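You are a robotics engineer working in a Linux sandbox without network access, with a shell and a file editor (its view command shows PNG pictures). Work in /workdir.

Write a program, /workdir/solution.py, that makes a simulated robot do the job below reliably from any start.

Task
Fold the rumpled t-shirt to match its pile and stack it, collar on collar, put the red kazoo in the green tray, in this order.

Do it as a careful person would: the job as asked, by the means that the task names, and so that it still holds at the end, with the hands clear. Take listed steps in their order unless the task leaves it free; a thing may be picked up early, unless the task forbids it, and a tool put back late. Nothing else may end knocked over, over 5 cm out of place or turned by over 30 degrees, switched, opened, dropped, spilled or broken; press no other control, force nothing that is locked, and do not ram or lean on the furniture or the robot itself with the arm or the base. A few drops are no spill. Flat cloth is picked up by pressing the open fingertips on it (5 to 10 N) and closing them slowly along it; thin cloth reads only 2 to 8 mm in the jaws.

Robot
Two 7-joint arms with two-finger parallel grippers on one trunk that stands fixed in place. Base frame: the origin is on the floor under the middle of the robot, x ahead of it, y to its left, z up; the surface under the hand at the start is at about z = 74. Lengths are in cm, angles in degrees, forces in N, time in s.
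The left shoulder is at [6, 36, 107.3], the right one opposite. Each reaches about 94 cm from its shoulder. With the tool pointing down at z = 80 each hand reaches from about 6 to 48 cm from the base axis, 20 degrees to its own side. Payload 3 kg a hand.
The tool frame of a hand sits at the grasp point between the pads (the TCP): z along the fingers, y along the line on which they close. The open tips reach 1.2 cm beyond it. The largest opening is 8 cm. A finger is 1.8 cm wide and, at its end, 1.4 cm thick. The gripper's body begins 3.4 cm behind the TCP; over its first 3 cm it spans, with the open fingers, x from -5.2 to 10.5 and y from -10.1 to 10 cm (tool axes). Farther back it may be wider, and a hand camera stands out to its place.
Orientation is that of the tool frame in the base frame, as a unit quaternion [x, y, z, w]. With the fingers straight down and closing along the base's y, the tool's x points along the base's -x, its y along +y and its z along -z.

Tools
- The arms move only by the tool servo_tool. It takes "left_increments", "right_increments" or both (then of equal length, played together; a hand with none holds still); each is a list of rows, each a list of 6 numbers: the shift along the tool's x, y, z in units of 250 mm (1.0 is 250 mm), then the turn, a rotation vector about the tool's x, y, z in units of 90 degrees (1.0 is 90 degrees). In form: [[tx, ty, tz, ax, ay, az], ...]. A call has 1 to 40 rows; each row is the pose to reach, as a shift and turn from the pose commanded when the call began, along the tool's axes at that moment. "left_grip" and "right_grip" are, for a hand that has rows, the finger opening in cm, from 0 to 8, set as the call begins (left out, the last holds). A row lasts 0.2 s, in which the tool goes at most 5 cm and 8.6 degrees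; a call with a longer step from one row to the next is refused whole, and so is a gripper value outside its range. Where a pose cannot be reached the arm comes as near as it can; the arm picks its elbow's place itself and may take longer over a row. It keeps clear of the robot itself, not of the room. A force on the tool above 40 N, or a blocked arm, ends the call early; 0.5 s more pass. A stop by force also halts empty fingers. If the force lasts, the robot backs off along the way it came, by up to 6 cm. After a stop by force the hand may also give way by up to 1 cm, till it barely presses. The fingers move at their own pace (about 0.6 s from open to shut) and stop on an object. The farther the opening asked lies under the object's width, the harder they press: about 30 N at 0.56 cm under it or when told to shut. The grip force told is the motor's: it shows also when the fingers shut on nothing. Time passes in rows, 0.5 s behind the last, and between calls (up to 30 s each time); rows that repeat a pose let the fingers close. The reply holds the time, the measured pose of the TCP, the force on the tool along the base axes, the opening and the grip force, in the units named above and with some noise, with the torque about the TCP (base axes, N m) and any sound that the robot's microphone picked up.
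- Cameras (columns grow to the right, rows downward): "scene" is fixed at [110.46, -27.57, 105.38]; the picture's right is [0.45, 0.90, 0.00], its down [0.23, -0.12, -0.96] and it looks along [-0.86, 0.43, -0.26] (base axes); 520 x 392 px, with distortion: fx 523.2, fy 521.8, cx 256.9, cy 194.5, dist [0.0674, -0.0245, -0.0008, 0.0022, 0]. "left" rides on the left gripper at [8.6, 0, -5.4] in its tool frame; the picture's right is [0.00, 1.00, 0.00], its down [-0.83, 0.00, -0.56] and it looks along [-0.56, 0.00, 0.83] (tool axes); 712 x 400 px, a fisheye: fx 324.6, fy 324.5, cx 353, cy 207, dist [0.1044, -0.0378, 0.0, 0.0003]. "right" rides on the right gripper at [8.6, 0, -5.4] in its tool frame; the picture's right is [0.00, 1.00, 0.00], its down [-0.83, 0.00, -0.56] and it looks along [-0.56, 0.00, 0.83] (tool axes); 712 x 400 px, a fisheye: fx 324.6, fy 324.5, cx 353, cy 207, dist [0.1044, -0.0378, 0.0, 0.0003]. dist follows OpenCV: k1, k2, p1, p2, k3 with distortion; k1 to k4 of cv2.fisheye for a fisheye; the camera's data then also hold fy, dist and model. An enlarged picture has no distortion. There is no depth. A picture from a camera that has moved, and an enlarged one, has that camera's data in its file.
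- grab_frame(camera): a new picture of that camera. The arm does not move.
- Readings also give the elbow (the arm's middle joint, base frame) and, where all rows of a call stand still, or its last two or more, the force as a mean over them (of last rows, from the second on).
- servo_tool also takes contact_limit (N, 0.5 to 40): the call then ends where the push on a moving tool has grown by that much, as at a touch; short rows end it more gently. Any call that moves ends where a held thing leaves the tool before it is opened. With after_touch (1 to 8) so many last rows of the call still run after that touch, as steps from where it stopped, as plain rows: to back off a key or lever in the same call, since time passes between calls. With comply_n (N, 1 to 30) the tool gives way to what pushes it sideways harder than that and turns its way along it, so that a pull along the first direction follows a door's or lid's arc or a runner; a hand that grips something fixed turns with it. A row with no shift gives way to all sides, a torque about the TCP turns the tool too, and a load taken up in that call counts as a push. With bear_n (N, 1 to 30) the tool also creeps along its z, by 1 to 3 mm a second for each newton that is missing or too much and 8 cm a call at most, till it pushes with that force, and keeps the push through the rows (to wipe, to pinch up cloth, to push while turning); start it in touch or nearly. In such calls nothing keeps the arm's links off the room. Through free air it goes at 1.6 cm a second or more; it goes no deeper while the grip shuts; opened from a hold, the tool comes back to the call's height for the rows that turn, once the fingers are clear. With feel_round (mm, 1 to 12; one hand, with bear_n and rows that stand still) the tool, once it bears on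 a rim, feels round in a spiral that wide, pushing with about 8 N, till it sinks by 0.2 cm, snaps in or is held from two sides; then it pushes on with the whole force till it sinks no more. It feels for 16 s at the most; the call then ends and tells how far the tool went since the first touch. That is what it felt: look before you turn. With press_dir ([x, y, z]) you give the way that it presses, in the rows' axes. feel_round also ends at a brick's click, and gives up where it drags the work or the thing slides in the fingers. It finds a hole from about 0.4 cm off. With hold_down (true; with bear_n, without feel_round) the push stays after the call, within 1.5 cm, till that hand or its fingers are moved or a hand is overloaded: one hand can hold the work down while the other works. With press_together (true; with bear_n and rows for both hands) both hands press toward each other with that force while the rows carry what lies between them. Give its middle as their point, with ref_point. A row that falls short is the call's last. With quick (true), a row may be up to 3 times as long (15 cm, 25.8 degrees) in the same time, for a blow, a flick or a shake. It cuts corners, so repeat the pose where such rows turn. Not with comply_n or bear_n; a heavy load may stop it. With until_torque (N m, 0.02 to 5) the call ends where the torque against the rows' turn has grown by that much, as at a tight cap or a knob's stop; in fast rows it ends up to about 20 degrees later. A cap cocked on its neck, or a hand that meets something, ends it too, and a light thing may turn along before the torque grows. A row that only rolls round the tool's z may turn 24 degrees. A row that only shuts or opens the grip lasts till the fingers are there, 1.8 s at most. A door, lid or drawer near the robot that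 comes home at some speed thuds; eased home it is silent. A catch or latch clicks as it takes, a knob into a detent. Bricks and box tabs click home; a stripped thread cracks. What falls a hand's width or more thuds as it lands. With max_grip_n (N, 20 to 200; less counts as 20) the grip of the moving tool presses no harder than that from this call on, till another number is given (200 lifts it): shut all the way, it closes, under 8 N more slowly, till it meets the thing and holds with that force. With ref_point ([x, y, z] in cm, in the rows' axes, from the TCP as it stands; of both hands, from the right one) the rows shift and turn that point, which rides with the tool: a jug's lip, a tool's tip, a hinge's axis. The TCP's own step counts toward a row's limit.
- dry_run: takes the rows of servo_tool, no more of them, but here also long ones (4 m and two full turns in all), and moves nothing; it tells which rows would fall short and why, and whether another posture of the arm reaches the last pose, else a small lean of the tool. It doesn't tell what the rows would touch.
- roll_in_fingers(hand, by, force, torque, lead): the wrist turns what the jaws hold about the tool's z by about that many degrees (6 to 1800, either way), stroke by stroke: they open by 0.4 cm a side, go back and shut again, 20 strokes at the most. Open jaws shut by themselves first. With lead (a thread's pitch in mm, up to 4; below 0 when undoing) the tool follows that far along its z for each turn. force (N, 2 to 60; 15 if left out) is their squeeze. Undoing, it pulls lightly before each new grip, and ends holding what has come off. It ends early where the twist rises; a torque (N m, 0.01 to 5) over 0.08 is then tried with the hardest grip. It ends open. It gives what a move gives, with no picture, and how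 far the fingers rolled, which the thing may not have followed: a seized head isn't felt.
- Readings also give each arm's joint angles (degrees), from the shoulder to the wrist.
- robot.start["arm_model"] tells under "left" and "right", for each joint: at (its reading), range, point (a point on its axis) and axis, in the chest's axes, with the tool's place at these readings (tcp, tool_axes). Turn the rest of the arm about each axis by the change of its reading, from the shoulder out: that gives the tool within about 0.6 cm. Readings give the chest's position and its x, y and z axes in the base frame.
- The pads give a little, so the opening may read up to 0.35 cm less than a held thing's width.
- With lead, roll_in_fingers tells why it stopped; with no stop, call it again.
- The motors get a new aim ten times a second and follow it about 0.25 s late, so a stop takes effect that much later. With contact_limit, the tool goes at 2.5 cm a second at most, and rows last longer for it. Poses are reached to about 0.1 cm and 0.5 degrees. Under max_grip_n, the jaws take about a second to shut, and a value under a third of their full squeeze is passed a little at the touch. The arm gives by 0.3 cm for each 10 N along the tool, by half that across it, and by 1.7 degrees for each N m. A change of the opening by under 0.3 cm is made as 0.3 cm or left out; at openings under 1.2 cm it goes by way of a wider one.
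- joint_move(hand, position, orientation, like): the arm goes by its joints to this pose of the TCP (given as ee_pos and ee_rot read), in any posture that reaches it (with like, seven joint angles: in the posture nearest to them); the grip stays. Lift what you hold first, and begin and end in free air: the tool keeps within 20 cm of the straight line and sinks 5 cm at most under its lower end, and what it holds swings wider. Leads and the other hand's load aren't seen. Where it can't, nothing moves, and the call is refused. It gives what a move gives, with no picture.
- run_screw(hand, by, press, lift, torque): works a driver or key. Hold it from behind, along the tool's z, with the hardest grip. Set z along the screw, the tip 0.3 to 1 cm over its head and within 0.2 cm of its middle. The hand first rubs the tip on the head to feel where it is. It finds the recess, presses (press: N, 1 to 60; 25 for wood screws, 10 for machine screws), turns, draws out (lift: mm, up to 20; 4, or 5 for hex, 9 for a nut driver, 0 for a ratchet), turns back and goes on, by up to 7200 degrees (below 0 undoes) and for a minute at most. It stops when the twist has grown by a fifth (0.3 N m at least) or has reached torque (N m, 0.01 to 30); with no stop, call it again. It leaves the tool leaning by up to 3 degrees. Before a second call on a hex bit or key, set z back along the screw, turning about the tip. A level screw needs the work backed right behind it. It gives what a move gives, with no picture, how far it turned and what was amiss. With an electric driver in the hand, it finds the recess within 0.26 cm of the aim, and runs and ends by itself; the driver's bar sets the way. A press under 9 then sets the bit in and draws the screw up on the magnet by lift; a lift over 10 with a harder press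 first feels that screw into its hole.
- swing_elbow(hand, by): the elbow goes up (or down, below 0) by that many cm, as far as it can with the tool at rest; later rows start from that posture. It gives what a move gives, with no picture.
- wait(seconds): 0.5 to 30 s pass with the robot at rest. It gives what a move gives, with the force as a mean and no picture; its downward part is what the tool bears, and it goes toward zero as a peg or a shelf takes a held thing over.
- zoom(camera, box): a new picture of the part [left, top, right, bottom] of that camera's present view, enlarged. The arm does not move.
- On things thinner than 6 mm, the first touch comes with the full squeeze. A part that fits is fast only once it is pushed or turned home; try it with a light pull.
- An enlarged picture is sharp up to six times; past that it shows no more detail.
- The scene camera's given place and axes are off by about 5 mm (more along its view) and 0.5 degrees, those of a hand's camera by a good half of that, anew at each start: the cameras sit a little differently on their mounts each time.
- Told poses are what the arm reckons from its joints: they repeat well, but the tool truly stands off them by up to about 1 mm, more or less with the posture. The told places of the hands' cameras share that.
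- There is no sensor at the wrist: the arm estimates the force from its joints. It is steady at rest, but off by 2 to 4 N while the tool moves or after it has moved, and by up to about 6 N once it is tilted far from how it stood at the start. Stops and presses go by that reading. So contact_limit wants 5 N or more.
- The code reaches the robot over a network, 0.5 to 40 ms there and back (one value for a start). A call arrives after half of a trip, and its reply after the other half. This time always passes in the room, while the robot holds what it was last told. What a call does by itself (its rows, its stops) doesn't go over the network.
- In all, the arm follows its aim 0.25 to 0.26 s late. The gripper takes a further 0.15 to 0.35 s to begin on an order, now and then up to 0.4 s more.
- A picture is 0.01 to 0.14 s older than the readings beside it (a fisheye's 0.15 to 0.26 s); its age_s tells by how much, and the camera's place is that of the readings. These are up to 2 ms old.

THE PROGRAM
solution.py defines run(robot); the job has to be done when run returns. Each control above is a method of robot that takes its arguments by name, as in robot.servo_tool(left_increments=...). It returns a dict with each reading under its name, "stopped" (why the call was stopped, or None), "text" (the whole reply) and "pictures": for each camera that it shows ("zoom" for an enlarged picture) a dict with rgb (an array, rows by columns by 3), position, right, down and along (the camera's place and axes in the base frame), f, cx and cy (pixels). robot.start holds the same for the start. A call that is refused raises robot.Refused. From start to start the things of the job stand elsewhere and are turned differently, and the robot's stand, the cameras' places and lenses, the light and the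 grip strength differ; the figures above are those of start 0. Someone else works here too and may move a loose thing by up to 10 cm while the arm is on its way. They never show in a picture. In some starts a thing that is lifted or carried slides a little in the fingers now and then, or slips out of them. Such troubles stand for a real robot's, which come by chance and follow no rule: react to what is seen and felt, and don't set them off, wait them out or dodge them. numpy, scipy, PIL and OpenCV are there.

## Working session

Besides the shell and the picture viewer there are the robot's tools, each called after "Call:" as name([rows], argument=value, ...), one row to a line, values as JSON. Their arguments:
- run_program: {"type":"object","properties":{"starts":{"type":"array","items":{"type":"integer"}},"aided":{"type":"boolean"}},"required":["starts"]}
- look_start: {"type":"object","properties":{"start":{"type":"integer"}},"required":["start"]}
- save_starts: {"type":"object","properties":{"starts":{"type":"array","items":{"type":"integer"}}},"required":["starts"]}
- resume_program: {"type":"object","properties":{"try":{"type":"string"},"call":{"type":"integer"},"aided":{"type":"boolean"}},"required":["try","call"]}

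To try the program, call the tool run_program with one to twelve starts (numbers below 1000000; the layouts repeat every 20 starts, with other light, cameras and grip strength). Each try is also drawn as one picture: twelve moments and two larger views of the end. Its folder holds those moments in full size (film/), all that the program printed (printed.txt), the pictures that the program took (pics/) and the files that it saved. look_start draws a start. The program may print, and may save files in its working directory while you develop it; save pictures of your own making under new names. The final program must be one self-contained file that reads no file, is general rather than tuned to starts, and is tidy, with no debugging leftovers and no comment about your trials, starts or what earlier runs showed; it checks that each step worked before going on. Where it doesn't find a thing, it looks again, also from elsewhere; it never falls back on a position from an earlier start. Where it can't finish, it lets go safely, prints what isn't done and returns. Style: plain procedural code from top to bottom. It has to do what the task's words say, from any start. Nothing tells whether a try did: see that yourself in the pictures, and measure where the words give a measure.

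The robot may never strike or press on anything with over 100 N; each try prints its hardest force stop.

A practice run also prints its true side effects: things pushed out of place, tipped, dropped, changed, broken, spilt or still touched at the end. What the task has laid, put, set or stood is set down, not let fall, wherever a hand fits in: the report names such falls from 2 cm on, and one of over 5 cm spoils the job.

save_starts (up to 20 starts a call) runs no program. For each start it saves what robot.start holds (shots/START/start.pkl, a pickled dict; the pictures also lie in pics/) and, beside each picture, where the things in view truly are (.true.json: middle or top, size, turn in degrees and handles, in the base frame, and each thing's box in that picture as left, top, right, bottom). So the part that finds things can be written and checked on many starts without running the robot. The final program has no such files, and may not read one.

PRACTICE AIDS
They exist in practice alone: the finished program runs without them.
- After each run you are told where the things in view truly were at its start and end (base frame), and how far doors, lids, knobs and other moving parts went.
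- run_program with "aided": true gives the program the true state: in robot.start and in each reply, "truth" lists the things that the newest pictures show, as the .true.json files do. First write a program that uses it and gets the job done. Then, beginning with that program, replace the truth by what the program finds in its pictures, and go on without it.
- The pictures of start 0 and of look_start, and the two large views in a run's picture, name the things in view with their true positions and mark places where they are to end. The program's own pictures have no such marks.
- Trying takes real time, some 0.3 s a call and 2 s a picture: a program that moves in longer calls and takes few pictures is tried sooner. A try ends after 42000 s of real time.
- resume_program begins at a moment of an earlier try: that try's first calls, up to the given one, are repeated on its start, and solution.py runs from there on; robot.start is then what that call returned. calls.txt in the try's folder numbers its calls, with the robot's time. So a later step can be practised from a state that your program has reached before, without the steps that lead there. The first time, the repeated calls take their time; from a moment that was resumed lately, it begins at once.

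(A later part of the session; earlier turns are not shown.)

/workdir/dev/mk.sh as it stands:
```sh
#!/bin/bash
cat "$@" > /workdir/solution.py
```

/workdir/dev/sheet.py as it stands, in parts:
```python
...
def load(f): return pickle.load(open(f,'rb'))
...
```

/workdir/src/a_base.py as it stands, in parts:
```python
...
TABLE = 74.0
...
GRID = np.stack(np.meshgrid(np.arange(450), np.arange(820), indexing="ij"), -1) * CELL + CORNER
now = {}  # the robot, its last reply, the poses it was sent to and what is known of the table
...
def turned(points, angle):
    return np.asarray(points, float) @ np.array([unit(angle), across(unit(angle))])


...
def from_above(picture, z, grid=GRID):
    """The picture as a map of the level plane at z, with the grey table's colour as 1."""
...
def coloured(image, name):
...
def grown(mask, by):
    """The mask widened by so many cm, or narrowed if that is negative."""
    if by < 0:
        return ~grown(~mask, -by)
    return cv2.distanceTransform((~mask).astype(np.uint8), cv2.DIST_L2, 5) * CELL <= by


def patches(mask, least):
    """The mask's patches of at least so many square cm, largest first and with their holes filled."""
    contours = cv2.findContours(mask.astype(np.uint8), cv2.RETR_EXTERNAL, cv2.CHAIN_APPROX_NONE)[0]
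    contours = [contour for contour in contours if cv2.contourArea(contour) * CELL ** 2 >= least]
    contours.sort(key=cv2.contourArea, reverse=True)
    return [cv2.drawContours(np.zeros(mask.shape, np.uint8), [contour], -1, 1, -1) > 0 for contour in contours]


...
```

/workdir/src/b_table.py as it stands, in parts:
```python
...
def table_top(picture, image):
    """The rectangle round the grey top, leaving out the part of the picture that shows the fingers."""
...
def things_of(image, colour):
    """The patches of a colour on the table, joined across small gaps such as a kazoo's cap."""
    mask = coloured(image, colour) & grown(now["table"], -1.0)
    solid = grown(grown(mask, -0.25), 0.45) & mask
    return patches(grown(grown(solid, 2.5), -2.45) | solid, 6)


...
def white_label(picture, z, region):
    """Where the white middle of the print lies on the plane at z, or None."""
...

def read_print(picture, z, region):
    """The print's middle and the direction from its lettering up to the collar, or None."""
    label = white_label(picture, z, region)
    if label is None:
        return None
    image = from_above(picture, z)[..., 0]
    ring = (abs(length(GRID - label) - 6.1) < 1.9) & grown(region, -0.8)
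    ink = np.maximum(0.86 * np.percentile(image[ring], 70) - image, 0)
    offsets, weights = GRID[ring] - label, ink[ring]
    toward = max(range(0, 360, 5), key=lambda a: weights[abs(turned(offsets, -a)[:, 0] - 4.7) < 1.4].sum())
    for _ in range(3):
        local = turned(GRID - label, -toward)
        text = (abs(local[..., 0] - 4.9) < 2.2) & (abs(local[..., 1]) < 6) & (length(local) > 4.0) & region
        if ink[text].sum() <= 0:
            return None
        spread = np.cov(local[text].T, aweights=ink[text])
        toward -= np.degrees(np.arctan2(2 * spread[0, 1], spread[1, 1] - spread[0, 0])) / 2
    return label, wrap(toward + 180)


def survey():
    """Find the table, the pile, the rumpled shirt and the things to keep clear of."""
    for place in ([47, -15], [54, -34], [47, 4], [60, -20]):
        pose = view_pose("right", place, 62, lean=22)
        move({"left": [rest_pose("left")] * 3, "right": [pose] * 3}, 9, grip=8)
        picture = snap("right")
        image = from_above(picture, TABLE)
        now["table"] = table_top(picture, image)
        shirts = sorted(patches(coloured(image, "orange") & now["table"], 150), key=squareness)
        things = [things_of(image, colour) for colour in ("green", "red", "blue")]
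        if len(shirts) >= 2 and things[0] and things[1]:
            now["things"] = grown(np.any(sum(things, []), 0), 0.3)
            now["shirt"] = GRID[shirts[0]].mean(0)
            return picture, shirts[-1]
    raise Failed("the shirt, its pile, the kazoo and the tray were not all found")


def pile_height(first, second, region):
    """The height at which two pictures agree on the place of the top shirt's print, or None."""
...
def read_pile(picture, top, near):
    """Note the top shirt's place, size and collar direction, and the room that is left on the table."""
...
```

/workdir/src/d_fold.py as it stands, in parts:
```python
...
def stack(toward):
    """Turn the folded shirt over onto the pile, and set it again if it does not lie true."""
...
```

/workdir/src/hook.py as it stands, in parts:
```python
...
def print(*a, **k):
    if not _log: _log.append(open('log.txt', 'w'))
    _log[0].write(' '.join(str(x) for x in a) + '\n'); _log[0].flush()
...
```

```bash
cd /workdir; cat src/d_fold.py src/e_kazoo.py src/f_run.py src/hook.py
```

```text
# ---------------------------------------------------------------- folding

def mirrored(point, origin, normal):
    return point - 2 * ((point - origin) @ normal) * normal


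def carry_over(poses, goals, low):
    """For each hand the arch from its pinch to its goal, which it reaches at the height low."""
    paths = {}
    for hand, pose in poses.items():
        shift = goals[hand] - pose[:2]
        peak = 0.4 * length(shift)
        paths[hand] = [pose_at(hand, pose[:2] + part * shift, max(pose[2] + rise * peak, low + lift), pose[3], (1 - part) * pose[4:])
                       for part, rise, lift in ((0.2, 0.55, 0.5), (0.5, 1, 1.2), (0.8, 0.55, 0.8), (1, 0, 0))]
    return paths


def fold_side(shirt, side, crease):
    """Fold one side and its sleeve over the line through two points, the first at the hem."""
    (hem, _), (cuff, _) = corners_of(shirt, side)
    if hem is None or cuff is None:
        return False
    inward = across(unit(heading(crease[1] - crease[0])))
    inward *= np.sign((crease[0] - cuff) @ inward)
    hem = hem - 0.5 * inward
    places = dict(zip(HANDS, sorted([hem, cuff], key=lambda place: -place[1])))
    goals = {hand: mirrored(place, crease[0], inward) - OVER * inward for hand, place in places.items()}
    options = {hand: pinch_poses(hand, place, heading(inward) + 90, freedom=50) for hand, place in places.items()}
    poses = choose(options, lambda poses: carry_over(poses, goals, TABLE + 2.7))
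    print("  side", side, "places", places, "goals", goals, "crease", crease.round(1).tolist())
    if not poses or not pinch(poses, 3.2) or not move(carry_over(poses, goals, TABLE + 2.7), 2.5):
        return False
    let_go({hand: 3 * inward for hand in HANDS}, 2.4)
    return True


OVER = 1.5


def in_shirt(fit, points):
    return (points - fit[2]) @ np.linalg.inv(fit[:2])


def crease_seen(fit, edge, side):
    """How far out the outline runs on a folded side, at the hem and at the shoulder."""
    u, v = in_shirt(fit, edge).T
    chosen = (side * u > 4) & (v > 4) & (v < 35)
    return np.polyval(np.polyfit(v[chosen], side * u[chosen], 1), [0, 40])


def fold_sides(shirt):
    """Fold both sides in to the pile's width, a little narrower at the hem so that it stays hidden."""
    half = now["pile"]["wide"] / 2 + np.array([-0.8, 0.3])
    first = 1 if shirt["fit"][0, 0] < 0 else -1
    if not fold_side(shirt, first, placed(shirt["fit"], np.column_stack([first * half, [0, 40]]))):
        return None
    picture, mask = see_shirt(28, 58)
    features = [contour_of(mask), dark_lines(picture, mask, TABLE + 0.4)]
    pattern = [(points[first * points[:, 0] < 4], normals[first * points[:, 0] < 4]) for points, normals in PATTERN]
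    fit = shirt["fit"]
    for _ in range(2):
        fit = refined(fit, features, pattern)[0]
    seen = crease_seen(fit, features[0][0], first)
    print("  first crease", seen.round(1), "wanted", half.round(1), "moved", (placed(fit, [0, 20]) - placed(shirt["fit"], [0, 20])).round(1))
    half = half - np.clip(0.5 * (seen - half), -1, 1)
    if not fold_side({"fit": fit, "mask": mask}, -first, placed(fit, np.column_stack([-first * half, [0, 40]]))):
        return None
    return heading(fit[1])


def measure(mask, toward):
    """Middle, length, width and direction of the rectangle round a patch, the direction being near a given one."""
    _, _, _, angle = box(mask)
    angle = toward + wrap(angle - toward, 90)
    local = turned(GRID[mask], -angle)
    low, high = np.percentile(local, [0.3, 99.7], axis=0)
    return turned((low + high) / 2, angle), *(high - low), angle


def strip_axis(mask, toward):
    """The middle of the strip's hem, its direction and length, and its sides at places along it."""
    angle = toward
    for _ in range(2):
        v, u = turned(GRID[mask], -angle).T
        start, end = np.percentile(v, [0.5, 99.8])
        stations = np.linspace(start + 2.5, end - 5, 12)
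        sides = np.array([[u[abs(v - s) < 1].min(), u[abs(v - s) < 1].max()] for s in stations])
        slope, offset = np.polyfit(stations, sides.mean(1), 1)
        hem = turned([start, offset + slope * start], angle)
        angle += np.degrees(np.arctan(slope))
    return hem, angle, end - start, sides - (offset + slope * stations)[:, None]


def fold_in_half(toward):
    """Fold the hem up over the back, to the pile's length."""
    _, mask = see_shirt(27, 58)
    hem, angle, long, sides = strip_axis(mask, toward)
    print("  strip", hem.round(1), round(angle, 1), round(long, 1), sides.round(1).T.tolist())
    up = unit(angle)
    crease = hem + (long - now["pile"]["long"]) * up
    variant = now["id"] % 3
    poses = None
    if variant == 2:
        for k in (1, -1):
            places = {hand: hem + 1.3 * up + k * SIDE[hand] * 7 * across(up) for hand in HANDS}
            goals = {hand: mirrored(place, crease, up) - HALF_OVER * up for hand, place in places.items()}
            options = {hand: pinch_poses(hand, place, angle + 90, freedom=0) for hand, place in places.items()}
            poses = choose(options, lambda poses: carry_over(poses, goals, TABLE + 3.4))
            if poses:
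                break
        width = 4
    if not poses:
        variant = now["id"] % 3 % 2
        place = hem + (1.4, 2.0)[variant] * up
        width = (4, 7)[variant]
        goal = mirrored(place, crease, up) - (HALF_OVER, HALF_OVER - 0.5)[variant] * up
        for hand in ("right", "left"):
            goals = {hand: goal}
            poses = choose({hand: pinch_poses(hand, place, angle + (90, 0)[variant], freedom=0)},
                           lambda poses: carry_over(poses, goals, TABLE + 3.4))
            if poses:
                break
    print("  half variant", variant, goals)
    if not poses or not pinch(poses, width) or not move(carry_over(poses, goals, TABLE + 3.4), 3):
        return None
    let_go({hand: 3 * up for hand in poses}, (3, 6, 3)[variant])
    now["shirt"] = crease + 11 * up
    return angle


HALF_OVER = 3.0


# ---------------------------------------------------------------- stacking

def carry_to_pile(edge, toward, goal, angle, floor, flip):
    """Pinch the middle of the fold, let the shirt hang and lay it on the pile with its fold at the goal."""
    pile = now["pile"]
    up, out = unit(toward), unit(angle)
    place = edge + GRIP_IN * up
    end = goal + GRIP_IN * out
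    hang = pile["long"] - 2
    top = pile["top"] + hang + 5

    def way(poses):
        pose = poses["right"]
        yaw = easy_yaw("right", end, pose[3] + angle - toward + 180 * flip, 360)
        return {"right": [
            pose_at("right", place + 5 * up, floor + 16, pose[3]),
            pose_at("right", place + 8 * up, top, pose[3]),
            pose_at("right", end + (hang + 2) * out, top, yaw),
            pose_at("right", end + (hang + 2) * out, top - 3.5, yaw),
            pose_at("right", end + (0.62 * hang + 1) * out, pile["top"] + 0.62 * hang + 2, yaw, 14 * out),
            pose_at("right", end + 3 * out, pile["top"] + 5, yaw, 26 * out),
            pose_at("right", end, pile["top"] + 3.3, yaw, 26 * out)]}

    poses = choose({"right": pinch_poses("right", place, toward + 90, z=floor + 2.8, freedom=0)}, way)
    print("  carry", poses and [p.round(1).tolist() for p in way(poses)["right"]])
    if not poses or not pinch(poses, 5, thick=True) or not move(way(poses), [3, 3, 3.5, 1, 3, 3, 1.5]):
        return False
    let_go({"right": -1.5 * out}, 3.5)
    return True


GRIP_IN = 1.8


def stack(toward):
    """Turn the folded shirt over onto the pile, and set it again if it does not lie true."""
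    pile = now["pile"]
    read_pile(look("right", pile["middle"], 38), pile["top"], pile["middle"])
    pile = now["pile"]
    picture, _ = see_shirt(19, 44)
    mask = patches(coloured(from_above(picture, TABLE + 1), "orange") & (length(GRID - now["shirt"]) < 20) & ~now["board"], 100)[0]
    middle, long, wide, angle = measure(mask, toward)
    print("  packet", middle.round(1), round(long, 1), round(wide, 1), round(angle, 1), "fill %.2f" % (mask.sum() * CELL ** 2 / long / wide))
    out = unit(pile["angle"])
    goal, aim = pile["middle"] - long / 2 * out, pile["angle"]
    if not carry_to_pile(middle - long / 2 * unit(angle), angle, goal, aim, TABLE, True):
        return False
    for attempt in range(2):
        move({"right": [raised("right", 10)]}, 5)
        move({"right": [view_pose("right", pile["middle"], 42)] * 3}, 9, grip=8)
        picture = snap("right", rectangle(pile["middle"], 0, 44, 44))
        region = patches(coloured(from_above(picture, pile["top"] + 0.5), "orange") & now["table"], 100)[0]
        printed = read_print(picture, pile["top"] + 1.8, region)
        print("  on pile", printed, "pile", pile, "union", measure(region, pile["angle"]))
        if printed is None or attempt:
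            break
        centre = printed[0] + (COLLAR[1] - PRINT[1] - long / 2) * unit(printed[1])
        edge = centre - long / 2 * unit(printed[1])
        print("  error", turned(centre - pile["middle"], -pile["angle"]).round(1), wrap(printed[1] - pile["angle"]))
        if length(centre - pile["middle"]) < 1 and abs(wrap(printed[1] - pile["angle"])) < 4:
            break
        if not carry_to_pile(edge, printed[1], goal - 0.7 * (centre - pile["middle"]), aim, pile["top"], False):
            return False
    return True


# ---------------------------------------------------------------- the kazoo

def spot(picture, colour, z):
    """The box round the largest patch of a colour on the table, or None."""
    found = things_of(from_above(picture, z), colour)
    return box(found[0]) if found else None


def find(colour, z, near):
    """Look for a thing round its last place, then from farther off."""
    for shift, height in (([0, 0], 38), ([0, -14], 50), ([8, 12], 50), ([-8, 0], 54)):
        found = spot(look("left", near + shift, height), colour, z)
        if found is not None:
            return found
    raise Failed(f"the {colour} thing was not found")


def inside(kazoo, tray):
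    ends = turned(kazoo[0] + np.outer([-0.5, 0.5], kazoo[1] * unit(kazoo[3])) - tray[0], -tray[3])
    return bool((abs(ends) < np.array([tray[1], tray[2]]) / 2).all())


def pick_kazoo(kazoo, floor):
    """Take the kazoo across its middle, following it if it is moved."""
    for _ in range(4):
        place, yaw = kazoo[0], easy_yaw("left", kazoo[0], kazoo[3])
        if not move({"left": [pose_at("left", place, TABLE + 16, yaw)] * 3}, 8, grip=4.6):
            return False
        kazoo = spot(snap("left"), "red", floor + 1.2)
        if kazoo is None:
            return False
        if length(kazoo[0] - place) < 1.5 and abs(wrap(kazoo[3] - yaw, 180)) < 10:
            break
    else:
        return False
    place, yaw = kazoo[0], yaw + wrap(kazoo[3] - yaw, 180)
    low = pose_at("left", place, floor + 1.6, yaw)
    if not (move({"left": [low + [0, 0, 4, 0, 0, 0]]}, 3) and move({"left": [low]}, 0.5, contact_limit=8)):
        move({"left": [raised("left", 10)]}, 3)
        return False
    move({"left": [low] * 2}, 1, grip=0, max_grip_n=20)
    move({"left": [raised("left", 3), raised("left", 12)]}, [1.5, 3])
    return gap("left") > 1


def set_kazoo_down(tray):
    """Lower the kazoo along the tray until it rests on the tray's floor, and let go."""
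    yaw = now["left"][3] + wrap(tray[3] - now["left"][3], 180)
    if abs(yaw - easy_yaw("left", tray[0], yaw)) > 1:
        yaw = easy_yaw("left", tray[0], yaw)
    for _ in range(3):
        beside = tray[0] + 15 * across(unit(yaw)) * np.sign(across(unit(yaw)) @ (SHOULDER["left"][:2] - tray[0]) * -1)
        move({"left": [view_pose("left", beside, 34, yaw, 15)] * 3}, 4.8)
        seen = spot(snap("left"), "green", TABLE + 1.25)
        if seen is not None and seen[1] * seen[2] > 0.85 * tray[1] * tray[2]:
            tray = seen
        yaw += wrap(tray[3] - yaw, 180)
        move({"left": [pose_at("left", tray[0], z, yaw) for z in (TABLE + 12, TABLE + 6)]}, [4.8, 3])
        if gap("left") < 1:
            return
        move({"left": [pose_at("left", tray[0], TABLE + 1.7, yaw)]}, 0.4, contact_limit=6)
        if now["left"][2] < TABLE + 3.2:
            break
        move({"left": [raised("left", 10)]}, 3)
    move({"left": [now["left"]]}, 1, grip=4.2)
    move({"left": [raised("left", 3), raised("left", 14)]}, [1.5, 4])


def put_kazoo_in_tray():
    near = GRID[now["things"]].mean(0)
    for _ in range(5):
        tray = find("green", TABLE + 1.25, near)
        kazoo = spot(snap("left"), "red", TABLE + 1.2) or find("red", TABLE + 1.2, near)
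        if inside(kazoo, tray):
            return
        if pick_kazoo(kazoo, TABLE):
            set_kazoo_down(tray)
        near = tray[0]
    raise Failed("the red kazoo is not in the green tray")


def run(robot):
    now.update(robot=robot, reply=robot.start)
    now.update({hand: measured(hand, 0) for hand in HANDS})
    try:
        find_pile(*survey())
        print(now["pile"])
        shirt = spread(4)
        toward = fold_sides(shirt)
        if toward is not None:
            toward = fold_in_half(toward)
        if toward is None or not stack(toward):
            print("FOLD FAILED")
            put_down()
            see_shirt()
    except Failed as error:
        print("FAILED", error)
    move({"right": [raised("right", 8), rest_pose("right")]}, 9)
    put_kazoo_in_tray()
    move({"left": [rest_pose("left")]}, 9)
    print("end")


# ======== development harness ========
import os, pickle, time, traceback
cv2.setNumThreads(1)
_log = []
def print(*a, **k):
    if not _log: _log.append(open('log.txt', 'w'))
    _log[0].write(' '.join(str(x) for x in a) + '\n'); _log[0].flush()
class Spy:
    def __init__(s, robot):
        s.r = robot; s.start = robot.start; s.Refused = robot.Refused; s.n = 0; s.T = robot.start.get('truth'); s.cpu = time.process_time()
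    def __getattr__(s, name):
        def call(**k):
            import sys
            f = sys._getframe(1); names = []
            while f and f.f_code.co_name != 'run': names.append(f.f_code.co_name); f = f.f_back
            t = time.time(); cpu = time.process_time() - s.cpu
            r = getattr(s.r, name)(**k); s.n += 1; s.cpu = time.process_time()
            who = '<'.join(n for n in names[:4] if n not in ('move', 'snap'))
            if name == 'dry_run': return r
            if r.get('pictures') and name in ('grab_frame', 'zoom'):
                s.T = r.get('truth'); pic = next(iter(r['pictures'].values()))
                pickle.dump((pic, s.T, {h: now[h] for h in HANDS}), open(f'p{s.n:03d}_{names[1] if len(names)>1 else ""}.pkl', 'wb'))
                T = [x for x in s.T or [] if x['name'] == 'orange t-shirt']
                print(f'[{s.n}] PIC {who} cpu {cpu:.1f}', {k: v for k, v in T[0].items() if k not in ('name',)} if T else '')
            else:
                out = []
                for h in HANDS:
                    if h + '_increments' in k:
                        rows = k[h + '_increments']; e = np.array(r[h + '_ee_pos']) - (now[h][:3] + frame(now[h]).apply(np.array(rows[-1][:3]) * 25))
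                        out.append(f"{h[0]}{np.round(r[h+'_ee_pos'],1).tolist()} e{np.round(e,1).tolist()} F{r[h+'_ft_force']} g{r[h+'_finger_gap']}/{r[h+'_finger_force']}")
                extra = [l for l in r['text'].split('\n') if l and not l.startswith(('left', 'right', 'time_s', 'chest'))]
                print(f"[{s.n}] t{r['time_s']} n{len(rows) if out else 0} real{time.time()-t:.0f} cpu{cpu:.1f} {who}", ' '.join(out), extra or '', 'STOP' if r['stopped'] else '')
            return r
        return call
_run = run
def run(robot):
    now['id'] = int(os.getcwd().split('start')[-1].split('_')[0])
    try: _run(Spy(robot))
    except Exception: print(traceback.format_exc())
```

```bash
cd /workdir; cat src/mk.sh; cat dev/mock0.py; cat dev/v4.py; cat dev/sheet.py; ls runs/007_start0 runs/007_start0/* | head -80; cat runs/007_start0/log.txt | cut -c1-400 | head -40
```

```text
#!/bin/bash
cd /workdir/src; cat a_base.py b_table.py c_shirt.py d_cloth.py d_fold.py e_kazoo.py f_run.py $1 > ../solution.py
"""Kinematic mock: checks row limits and timing; pictures are a painted blob."""
import glob,sys,os,pickle,json,numpy as np,cv2
from scipy.spatial.transform import Rotation as Rot
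n=int(sys.argv[1]); os.makedirs(f'/tmp/mock_start{n}',exist_ok=True); os.chdir(f'/tmp/mock_start{n}')
G={}; exec(open('/workdir/solution.py').read(),G)
class R:
    first=True
    class Refused(Exception): pass
    def __init__(s):
        s.start=pickle.load(open(f'/workdir/shots/{n}/start.pkl','rb')); s.t=0
        s.T=[t for c in ('scene','left','right') for t in json.load(open(f'/workdir/shots/{n}/pics/000_{c}.true.json'))['things']]
        s.start['truth']=s.T
        s.p={h:(np.array(s.start[h+'_ee_pos']),Rot.from_quat(s.start[h+'_ee_rot'])) for h in ('left','right')}
    def rep(s):
        r=dict(stopped=None,text='a:b',time_s=round(s.t,1),truth=s.T,pictures={})
        for h,(p,Q) in s.p.items(): r.update({h+'_ee_pos':p.tolist(),h+'_ee_rot':Q.as_quat().tolist(),h+'_ft_force':[0,0,0],h+'_finger_gap':0.3,h+'_finger_force':1})
        return r
    def servo_tool(s,**k):
        for h in s.p:
            rows=k.get(h+'_increments')
            if rows is None: continue
            p0,Q0=s.p[h]; a=s.p[h]; m=3 if k.get('quick') else 1; assert len(rows)<=40
            for r in rows:
                b=(p0+Q0.apply(np.array(r[:3])*25),Q0*Rot.from_rotvec(np.array(r[3:])*90,degrees=True))
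                assert np.linalg.norm(b[0]-a[0])<=5*m and np.degrees((a[1].inv()*b[1]).magnitude())<=8.6*m,(a,b)
                w=G['wrist_dist'](h,b[0],b[1].apply([0,0,1]))
                if w>70: print('   FAR',h,b[0].round(),round(w))
                a=b
            s.p[h]=a; N=len(rows)
        s.t+=N*0.2+0.5
        return s.rep()
    def grab_frame(s,camera):
        pic=dict(s.start['pictures'][camera])
        if camera!='scene':
            p,Q=s.p[camera]; pic.update(position=p+Q.apply([8.6,0,-5.4]),right=Q.apply([0,1,0]),down=Q.apply([-.829,0,-.559]),along=Q.apply([-.559,0,.829]))
        im=np.full_like(pic['rgb'],120); c=np.array(s.T[0]['centre'] if 'own_corners' in s.T[0] else [54,-12,74]); c[2]=74
        cv2.fillPoly(im,[G['project'](pic,c+np.array([[12,14,0],[10,-9,0],[-14,-6,0],[-4,8,0]])).astype(np.int32)],(150,68,22))
        if s.first: s.first=False; pic=pickle.load(open(glob.glob(f'/workdir/runs/005_start{n}/p01*')[0],'rb'))[0]; im=pic['rgb']
        pic['rgb']=im; r=s.rep(); r['pictures']={camera:pic}; return r
    def zoom(s,camera,box):
        r=s.grab_frame(camera); r['pictures']['zoom']=r['pictures'][camera]; return r
G['run'](R())
import pickle,glob,numpy as np,cv2,time,sys
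exec(open('src/a_base.py').read()+open('src/b_table.py').read()+open('src/c_shirt.py').read())
def px(p,c): return (int((p[1]-c[1]+32)*6),int((p[0]-c[0]+32)*6))
def draw(pic,sh,T,txt):
    c=GRID[sh['mask']].mean(0); g=np.stack(np.meshgrid(*[np.arange(384)/6-32]*2,indexing='ij'),-1)+c
    im=np.clip(from_above(pic,74.4,g)[...,::-1]*150,0,255).astype(np.uint8).copy()
    for p in sh['lines'][::2]: im[px(p,c)[::-1]]=(0,0,0)
    for (P,_),m in zip(PATTERN,sh['meets']):
        for p,k in zip(placed(sh['fit'],P),m): cv2.circle(im,px(p,c),2,(int(255*(1-k)),int(255*k),0),-1)
    if T:
        for n,p in zip('H1 H2 S1 S2 N'.split(),T['own_corners']+[T['neck']]): cv2.putText(im,n,px(p,c),0,0.4,(255,255,255),1)
    cv2.putText(im,f"{txt} s{sh['score']:.0f} o{sh['overlap']:.2f} {'F' if sh['front'] else 'B'}",(5,20),0,0.55,(255,255,0),2)
    return im,c
def grid(ims,cols,out='dev/t.png'):
    h=max(i.shape[0] for i in ims); w=max(i.shape[1] for i in ims)
    ims=[np.pad(i,((0,h-i.shape[0]),(0,w-i.shape[1]),(0,0))) for i in ims]
    while len(ims)%cols: ims.append(np.zeros_like(ims[0]))
    cv2.imwrite(out,np.vstack([np.hstack(ims[k:k+cols]) for k in range(0,len(ims),cols)]))
if __name__=='__main__':
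    ims=[]
    for tag in ('lay3','lay4'):
      for s in (0,1,2,5,7,8,11,14):
        f=glob.glob(f'runs/006_start{s}/p*z{tag}.pkl')
        if not f: continue
        p0=pickle.load(open(glob.glob(f'runs/006_start{s}/p01*')[0],'rb'))[0]; tb=table_top(p0,from_above(p0,74))
        pic,T,H=pickle.load(open(f[0],'rb')); t=time.time()
        m=patches(coloured(from_above(pic,74.4),'orange')&tb,100)[0]
        sh=read_shirt(pic,m); print(s,tag,time.time()-t)
        ims.append(draw(pic,sh,T,str(s))[0])
    grid(ims,4)
import sys,glob,os
exec(open('dev/lib1.py').read().split('_log=[]')[0])
def load(f): return pickle.load(open(f,'rb'))
def marks(im,pic,T,sc=1):
    if T:
        for n,p in zip('H1 H2 S1 S2 N'.split(),T['own_corners']+[T['neck']]):
            u,v=(project(pic,p)*sc).astype(int); cv2.circle(im,(int(u),int(v)),2,(255,255,0),-1); cv2.putText(im,n,(int(u)+3,int(v)),0,0.4,(255,255,0),1)
def grid(ims,cols,out='dev/t.png'):
    h=max(i.shape[0] for i in ims); w=max(i.shape[1] for i in ims)
    ims=[np.pad(i,((0,h-i.shape[0]),(0,w-i.shape[1]),(0,0))) for i in ims]
    while len(ims)%cols: ims.append(np.zeros_like(ims[0]))
    cv2.imwrite(out,np.vstack([np.hstack(ims[k:k+cols]) for k in range(0,len(ims),cols)]))
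runs/007_start0/calls.txt
runs/007_start0/film.png
runs/007_start0/log.txt
runs/007_start0/p002_survey.pkl
runs/007_start0/p004_look.pkl
runs/007_start0/p062_look.pkl
runs/007_start0/p063_put_kazoo_in_tray.pkl
runs/007_start0/p065_pick_kazoo.pkl
runs/007_start0/p067_look.pkl
runs/007_start0/p068_put_kazoo_in_tray.pkl
runs/007_start0/p070_pick_kazoo.pkl
runs/007_start0/p072_look.pkl
runs/007_start0/p073_put_kazoo_in_tray.pkl
runs/007_start0/p075_pick_kazoo.pkl
runs/007_start0/p077_look.pkl
runs/007_start0/p078_put_kazoo_in_tray.pkl
runs/007_start0/p080_pick_kazoo.pkl
runs/007_start0/p082_look.pkl
runs/007_start0/p083_put_kazoo_in_tray.pkl
runs/007_start0/p085_pick_kazoo.pkl
runs/007_start0/printed.txt
runs/007_start0/solution.py

runs/007_start0:
calls.txt
film
film.png
log.txt
p002_survey.pkl
p004_look.pkl
p062_look.pkl
p063_put_kazoo_in_tray.pkl
p065_pick_kazoo.pkl
p067_look.pkl
p068_put_kazoo_in_tray.pkl
p070_pick_kazoo.pkl
p072_look.pkl
p073_put_kazoo_in_tray.pkl
p075_pick_kazoo.pkl
p077_look.pkl
p078_put_kazoo_in_tray.pkl
p080_pick_kazoo.pkl
p082_look.pkl
p083_put_kazoo_in_tray.pkl
p085_pick_kazoo.pkl
pics
printed.txt
solution.py

runs/007_start0/film:
00_0s.png
01_7s.png
02_7s.png
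03_13s.png
04_13s.png
05_20s.png
06_20s.png
07_27s.png
08_27s.png
09_32s.png
10_32s.png
11_34s.png

runs/007_start0/pics:
000_left.json
000_left.png
000_right.json
000_right.png
000_scene.json
000_scene.png
002_right.json
002_right.png
004_right.json
004_right.png
063_left.json
063_left.png
064_left.json
064_left.png
067_left.json
067_left.png
[1] t1.7 n5 real4 cpu0.0 survey l[40.0, 38.0, 107.9] e[-0.0, -0.0, -0.1] F[0.6, -0.5, -0.9] g8.0/0.0 r[52.9, -15.0, 127.8] e[-0.1, 0.0, 0.0] F[1.1, -0.6, 0.9] g8.0/0.1  
[2] PIC survey cpu 0.0 {'centre': [54.5, -11.5, 76.8], 'corners': [[62.7, -2.8, 75.2], [43.5, -9.4, 75.1], [49.1, -22.9, 74.7], [64.4, -12.5, 77.8]], 'top_z': 81.3, 'own_corners': [[56.6, -5.3, 74.2], [47.7, -7.8, 74.2], [44.9, -10.6, 74.1], [62.9, -7.5, 74.1]], 'lies_open': 0.2, 'neck': [51.8, -21.4, 74.2]}
[3] t4.3 n8 real5 cpu0.4 look r[56.0, -52.0, 101.2] e[-0.1, -0.0, 0.0] F[0.1, 0.5, 2.3] g8.0/0.0  
[4] PIC look cpu 0.0 {'centre': [54.5, -11.5, 76.8], 'corners': [[62.7, -2.8, 75.2], [43.5, -9.4, 75.1], [49.1, -22.9, 74.7], [64.4, -12.5, 77.8]], 'top_z': 81.3, 'own_corners': [[56.6, -5.3, 74.2], [47.7, -7.8, 74.2], [44.9, -10.6, 74.1], [62.9, -7.5, 74.1]], 'lies_open': 0.2, 'neck': [51.8, -21.4, 74.2]}
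height 78.87278873016713
pile [ 51.44409561 -50.01921463] 21.476608276367188 18.450056076049805 -7.5946044921875
{'stopped': None, 'text': 'every row is in reach', 'every row is in reach': '', 'pictures': {}}
DRY place -98 0 | every row is in reach
DRY place -98 20 | every row is in reach
DRY place -98 40 | every row is in reach
DRY place 82 0 | every row is in reach
DRY place 82 20 | every row is in reach
DRY place 82 40 | every row is in reach
[11] t7.4 n6 real6 cpu0.0  r[59.5, -11.9, 121.1] e[0.0, -0.2, -0.1] F[0.4, 1.2, 2.1] g8.0/0.0  
DRY pair phi90 d14 -90 90 | every row is in reach
DRY pair phi90 d14 -90 -90 | every row is in reach
DRY pair phi90 d14 0 0 | every row is in reach
DRY pair phi90 d18 -90 90 | every row is in reach
DRY pair phi90 d18 -90 -90 | every row is in reach
DRY pair phi90 d18 0 0 | every row is in reach
DRY pair phi90 d24 -90 90 | every row is in reach
DRY pair phi90 d24 -90 -90 | every row is in reach
DRY pair phi90 d24 0 0 | every row is in reach
DRY pair phi90 d30 -90 90 | every row is in reach
DRY pair phi90 d30 -90 -90 | every row is in reach
DRY pair phi90 d30 0 0 | every row is in reach
DRY pair phi60 d14 -90 90 | every row is in reach
DRY pair phi60 d14 -90 -90 | left hand would fall short: row 3 (row 3: the arm would meet the other arm; short by 9.5 cm and 0.0 degrees; another posture of the arm reaches the last pose) / right hand would fall short: row 3 (row 3: the arm would meet the other arm; short by 6.0 cm and 0.0 degrees; another posture of the arm reaches the last pose)
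DRY pair phi60 d14 0 0 | every row is in reach
DRY pair phi60 d18 -90 90 | every row is in reach
DRY pair phi60 d18 -90 -90 | every row is in reach
DRY pair phi60 d18 0 0 | every row is in reach
DRY pair phi60 d24 -90 90 | every row is in reach
DRY pair phi60 d24 -90 -90 | every row is in reach
DRY pair phi60 d24 0 0 | every row is in reach
DRY pair phi60 d30 -90 90 | every row is in reach
DRY pair phi60 d30 -90 -90 | every row is in reach
DRY pair phi60 d30 0 0 | every row is in reach
DRY pair phi120 d14 -90 90 | every row is in reach
DRY pair phi120 d14 -90 -90 | left hand would fall short: row 2 (row 2: the arm would meet the other arm; short by 1.2 cm and 0.0 degrees; another posture of the arm reaches the last pose)
```

```bash
cd /workdir; cat > dev/v5.py <<'EOF'
import pickle,glob,numpy as np,cv2,time,sys,json
exec(open('src/a_base.py').read()+open('src/b_table.py').read()+open('src/c_shirt.py').read())
def grid(ims,cols,out='dev/t.png'):
    h=max(i.shape[0] for i in ims); w=max(i.shape[1] for i in ims)
    ims=[np.pad(i,((0,h-i.shape[0]),(0,w-i.shape[1]),(0,0))) for i in ims]
    while len(ims)%cols: ims.append(np.zeros_like(ims[0]))
    cv2.imwrite(out,np.vstack([np.hstack(ims[k:k+cols]) for k in range(0,len(ims),cols)]))
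ims=[]
for s in (0,2,7,9,12,13,14,15,16,17,18,19):
    p0=pickle.load(open(f'runs/007_start{s}/p002_survey.pkl','rb'))[0]; p1=pickle.load(open(f'runs/007_start{s}/p004_look.pkl','rb'))[0]
    image=from_above(p0,TABLE); now['table']=table_top(p0,image)
    shirts = sorted(patches(coloured(image, "orange") & now["table"], 150), key=squareness)
    things = [things_of(image, colour) for colour in ("green", "red", "blue")]
    now["things"] = grown(np.any(sum(things, []), 0), 0.3)
    t=time.time()
    top=pile_height(p0,p1,grown(shirts[-1],3)); ok=read_pile(p1,top,GRID[shirts[-1]].mean(0))
    T=[t for c in ('scene','left','right') for t in json.load(open(f'shots/{s}/pics/000_{c}.true.json'))['things']]
    if s==0: print({t['name'] for t in T}); print([t for t in T if 'fold' in t['name'] or 'pile' in t['name']][:3])
    P=now['pile']; print(s,ok,{k:np.round(v,1).tolist() for k,v in P.items()}, 'label local',turned(P['label']-P['middle'],-P['angle']).round(1), 'print dir', round(read_print(p1,top,grown(now['board'],-1.5))[1],1), round(time.time()-t,2))
    g=P['middle']+turned(np.stack(np.meshgrid(*[16-np.arange(320)/10]*2,indexing='ij'),-1),P['angle'])
    ims.append(np.clip(from_above(p1,top,g)[...,::-1]*150,0,255).astype(np.uint8))
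grid(ims,4)
EOF
python3 dev/v5.py
```

```text
{'blue kazoo', 'green tray', 'orange t-shirt', 'folded orange t-shirt', 'red kazoo'}
[{'name': 'folded orange t-shirt', 'centre': [51.6, -49.2, 77.9], 'size': [18.9, 22.9, 2.1], 'yaw': -99.0, 'tilt': 0, 'foot_top_z': [76.9, 78.9]}, {'name': 'folded orange t-shirt', 'centre': [51.6, -49.2, 77.9], 'size': [18.9, 22.9, 2.1], 'yaw': -99.0, 'tilt': 0, 'foot_top_z': [76.9, 78.9], 'box': [-42, 209, -34, 234]}, {'name': 'folded orange t-shirt', 'centre': [51.6, -49.2, 77.9], 'size': [18.9, 22.9, 2.1], 'yaw': -99.0, 'tilt': 0, 'foot_top_z': [76.9, 78.9], 'box': [-25, -21, 148, 201]}]
0 True {'middle': [51.4, -49.9], 'angle': -7.1, 'long': 22.1, 'wide': 19.1, 'top': 78.9, 'label': [50.9, -49.2]} label local [-0.6  0.7] print dir 7.7 1.03
2 True {'middle': [56.8, -72.6], 'angle': -15.0, 'long': 22.3, 'wide': 19.0, 'top': 79.0, 'label': [56.4, -72.3]} label local [-0.5  0.2] print dir -7.0 1.0
7 True {'middle': [46.0, -49.5], 'angle': 32.6, 'long': 22.5, 'wide': 19.1, 'top': 78.6, 'label': [45.4, -49.5]} label local [-0.5  0.3] print dir 42.1 0.99
9 True {'middle': [42.0, -36.7], 'angle': 19.7, 'long': 22.1, 'wide': 18.7, 'top': 79.3, 'label': [41.4, -36.5]} label local [-0.5  0.4] print dir 31.7 1.0
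12 True {'middle': [46.4, -53.0], 'angle': -32.6, 'long': 22.2, 'wide': 18.9, 'top': 78.6, 'label': [46.0, -52.5]} label local [-0.6  0.2] print dir -18.5 0.97
13 True {'middle': [52.1, -52.3], 'angle': 38.8, 'long': 22.4, 'wide': 19.0, 'top': 78.4, 'label': [51.5, -52.4]} label local [-0.5  0.3] print dir 51.0 0.96
14 True {'middle': [47.0, -38.3], 'angle': 8.6, 'long': 22.2, 'wide': 18.7, 'top': 79.0, 'label': [46.3, -37.9]} label local [-0.6  0.5] print dir 21.5 0.98
15 True {'middle': [44.1, -51.1], 'angle': 9.1, 'long': 22.5, 'wide': 19.1, 'top': 79.2, 'label': [43.5, -50.7]} label local [-0.6  0.5] print dir 23.6 1.01
16 True {'middle': [48.8, -59.4], 'angle': -19.2, 'long': 22.5, 'wide': 19.0, 'top': 77.9, 'label': [48.5, -58.7]} label local [-0.6  0.5] print dir -3.7 1.0
17 True {'middle': [46.6, -54.7], 'angle': 21.8, 'long': 22.6, 'wide': 19.1, 'top': 78.3, 'label': [45.9, -54.5]} label local [-0.6  0.5] print dir 36.5 0.93
18 True {'middle': [47.3, -46.6], 'angle': 14.0, 'long': 21.6, 'wide': 18.4, 'top': 79.4, 'label': [46.7, -46.4]} label local [-0.6  0.3] print dir 20.8 0.95
19 True {'middle': [52.7, -49.1], 'angle': 21.6, 'long': 22.3, 'wide': 18.8, 'top': 79.2, 'label': [52.0, -48.9]} label local [-0.5  0.5] print dir 33.2 0.94
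```

View /workdir/dev/t.png

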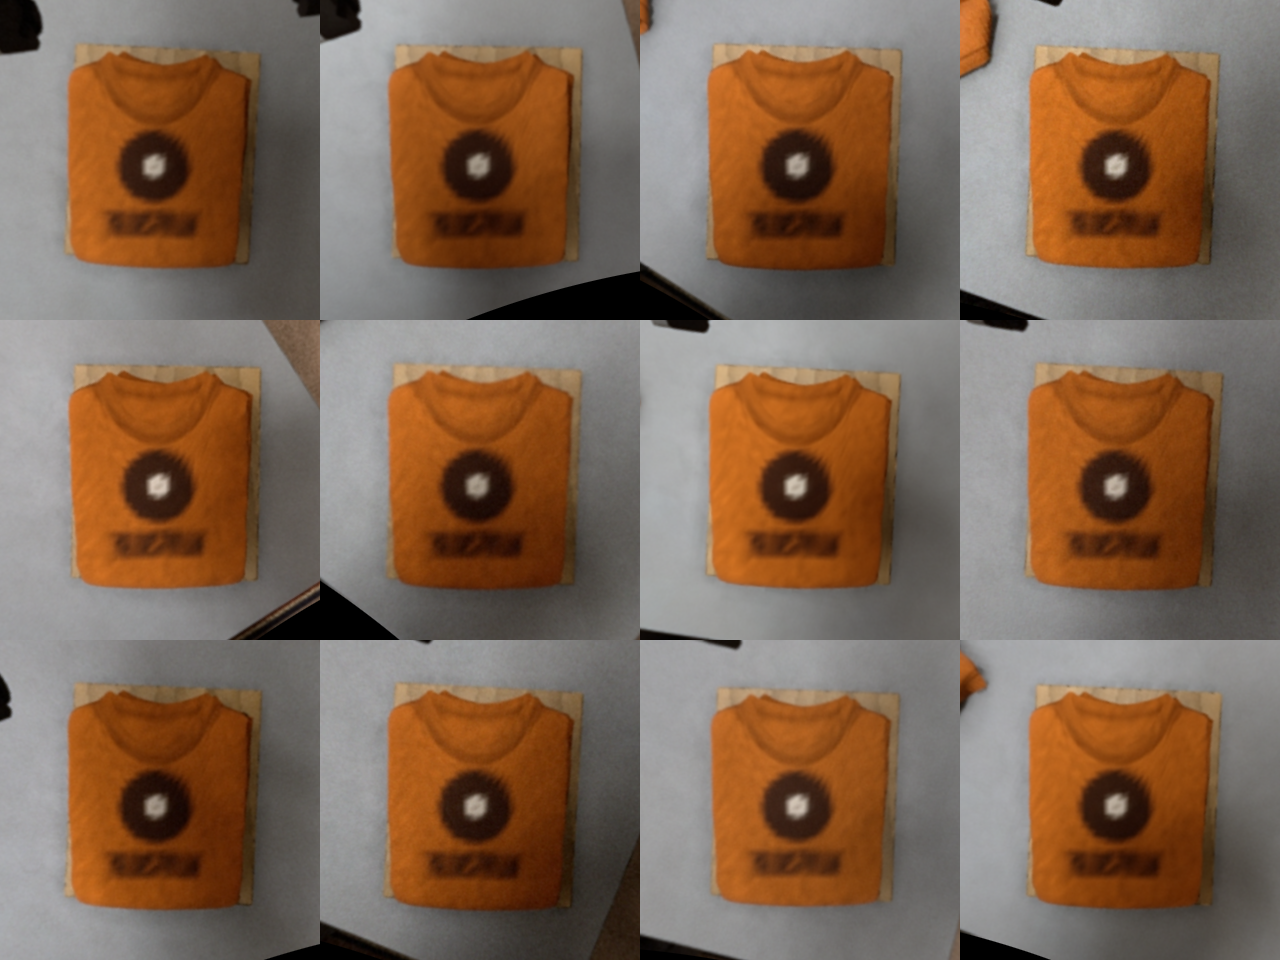

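```bash
cd /workdir; python3 - <<'EOF'
import re
s=open('src/b_table.py').read()
a=s.index('def read_print'); b=s.index('def survey')
s=s[:a]+'''def read_print(picture, z, region):
    """The print's middle and the direction from its lettering up to the collar, or None."""
    label = white_label(picture, z, region)
    if label is None:
        return None
    text = np.array([[x, y] for x in np.arange(-6.7, -4.6, 0.25) for y in np.arange(-4.5, 4.6, 0.25)])
    angles = np.arange(-180, 180)
    shade = from_above(picture, z, label + np.array([turned(text, angle) for angle in angles]))[..., 0].mean(1)
    return label, angles[gaussian_filter1d(shade, 4, mode="wrap").argmin()]


'''+s[b:]
open('src/b_table.py','w').write(s)
EOF
python3 dev/v5.py | cut -c1-220 | tail -12; python3 - <<'EOF'
import json
for s in (0,2,7,9,12,13,14,15,16,17,18,19):
    T=[t for c in ('scene','left','right') for t in json.load(open(f'/workdir/shots/{s}/pics/000_{c}.true.json'))['things'] if 'fold' in t['name']]
    print(s,{(tuple(t['centre']),t['yaw']+90) for t in T})
EOF
```

```text
0 True {'middle': [51.4, -49.9], 'angle': -7.1, 'long': 22.1, 'wide': 19.1, 'top': 78.9, 'label': [50.9, -49.2]} label local [-0.6  0.7] print dir -5 0.67
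2 True {'middle': [56.8, -72.6], 'angle': -15.0, 'long': 22.3, 'wide': 19.0, 'top': 79.0, 'label': [56.4, -72.3]} label local [-0.5  0.2] print dir -13 0.65
7 True {'middle': [46.0, -49.5], 'angle': 32.6, 'long': 22.5, 'wide': 19.1, 'top': 78.6, 'label': [45.4, -49.5]} label local [-0.5  0.3] print dir 34 0.63
9 True {'middle': [42.0, -36.7], 'angle': 19.7, 'long': 22.1, 'wide': 18.7, 'top': 79.3, 'label': [41.4, -36.5]} label local [-0.5  0.4] print dir 22 0.64
12 True {'middle': [46.4, -53.0], 'angle': -32.6, 'long': 22.2, 'wide': 18.9, 'top': 78.6, 'label': [46.0, -52.5]} label local [-0.6  0.2] print dir -29 0.64
13 True {'middle': [52.1, -52.3], 'angle': 38.8, 'long': 22.4, 'wide': 19.0, 'top': 78.4, 'label': [51.5, -52.4]} label local [-0.5  0.3] print dir 41 0.61
14 True {'middle': [47.0, -38.3], 'angle': 8.6, 'long': 22.2, 'wide': 18.7, 'top': 79.0, 'label': [46.3, -37.9]} label local [-0.6  0.5] print dir 11 0.64
15 True {'middle': [44.1, -51.1], 'angle': 9.1, 'long': 22.5, 'wide': 19.1, 'top': 79.2, 'label': [43.5, -50.7]} label local [-0.6  0.5] print dir 12 0.64
16 True {'middle': [48.8, -59.4], 'angle': -19.2, 'long': 22.5, 'wide': 19.0, 'top': 77.9, 'label': [48.5, -58.7]} label local [-0.6  0.5] print dir -16 0.63
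17 True {'middle': [46.6, -54.7], 'angle': 21.8, 'long': 22.6, 'wide': 19.1, 'top': 78.3, 'label': [45.9, -54.5]} label local [-0.6  0.5] print dir 25 0.63
18 True {'middle': [47.3, -46.6], 'angle': 14.0, 'long': 21.6, 'wide': 18.4, 'top': 79.4, 'label': [46.7, -46.4]} label local [-0.6  0.3] print dir 16 0.62
19 True {'middle': [52.7, -49.1], 'angle': 21.6, 'long': 22.3, 'wide': 18.8, 'top': 79.2, 'label': [52.0, -48.9]} label local [-0.5  0.5] print dir 24 0.64
0 {((51.6, -49.2, 77.9), -9.0)}
2 {((57.2, -73.1, 75.8), -17.0), ((56.7, -72.4, 77.9), -15.0)}
7 {((46.6, -49.6, 77.9), 32.0), ((47.4, -49.7, 75.8), 29.0)}
9 {((42.3, -36.2, 77.9), 18.0), ((43.0, -36.5, 75.8), 16.0)}
12 {((46.7, -53.0, 77.9), -32.0), ((46.9, -53.8, 75.8), -35.0)}
13 {((52.2, -52.2, 77.9), 38.0), ((53.0, -52.3, 75.8), 35.0)}
14 {((47.6, -38.2, 75.8), 4.0), ((46.9, -37.7, 77.9), 7.0)}
15 set()
16 {((49.2, -59.9, 75.8), -23.0), ((48.8, -59.1, 77.9), -21.0)}
17 {((46.6, -54.1, 77.9), 20.0)}
18 {((47.8, -46.4, 75.8), 11.0), ((47.1, -46.0, 77.9), 13.0)}
19 {((52.8, -48.6, 77.9), 20.0), ((53.6, -48.9, 75.8), 18.0)}
```

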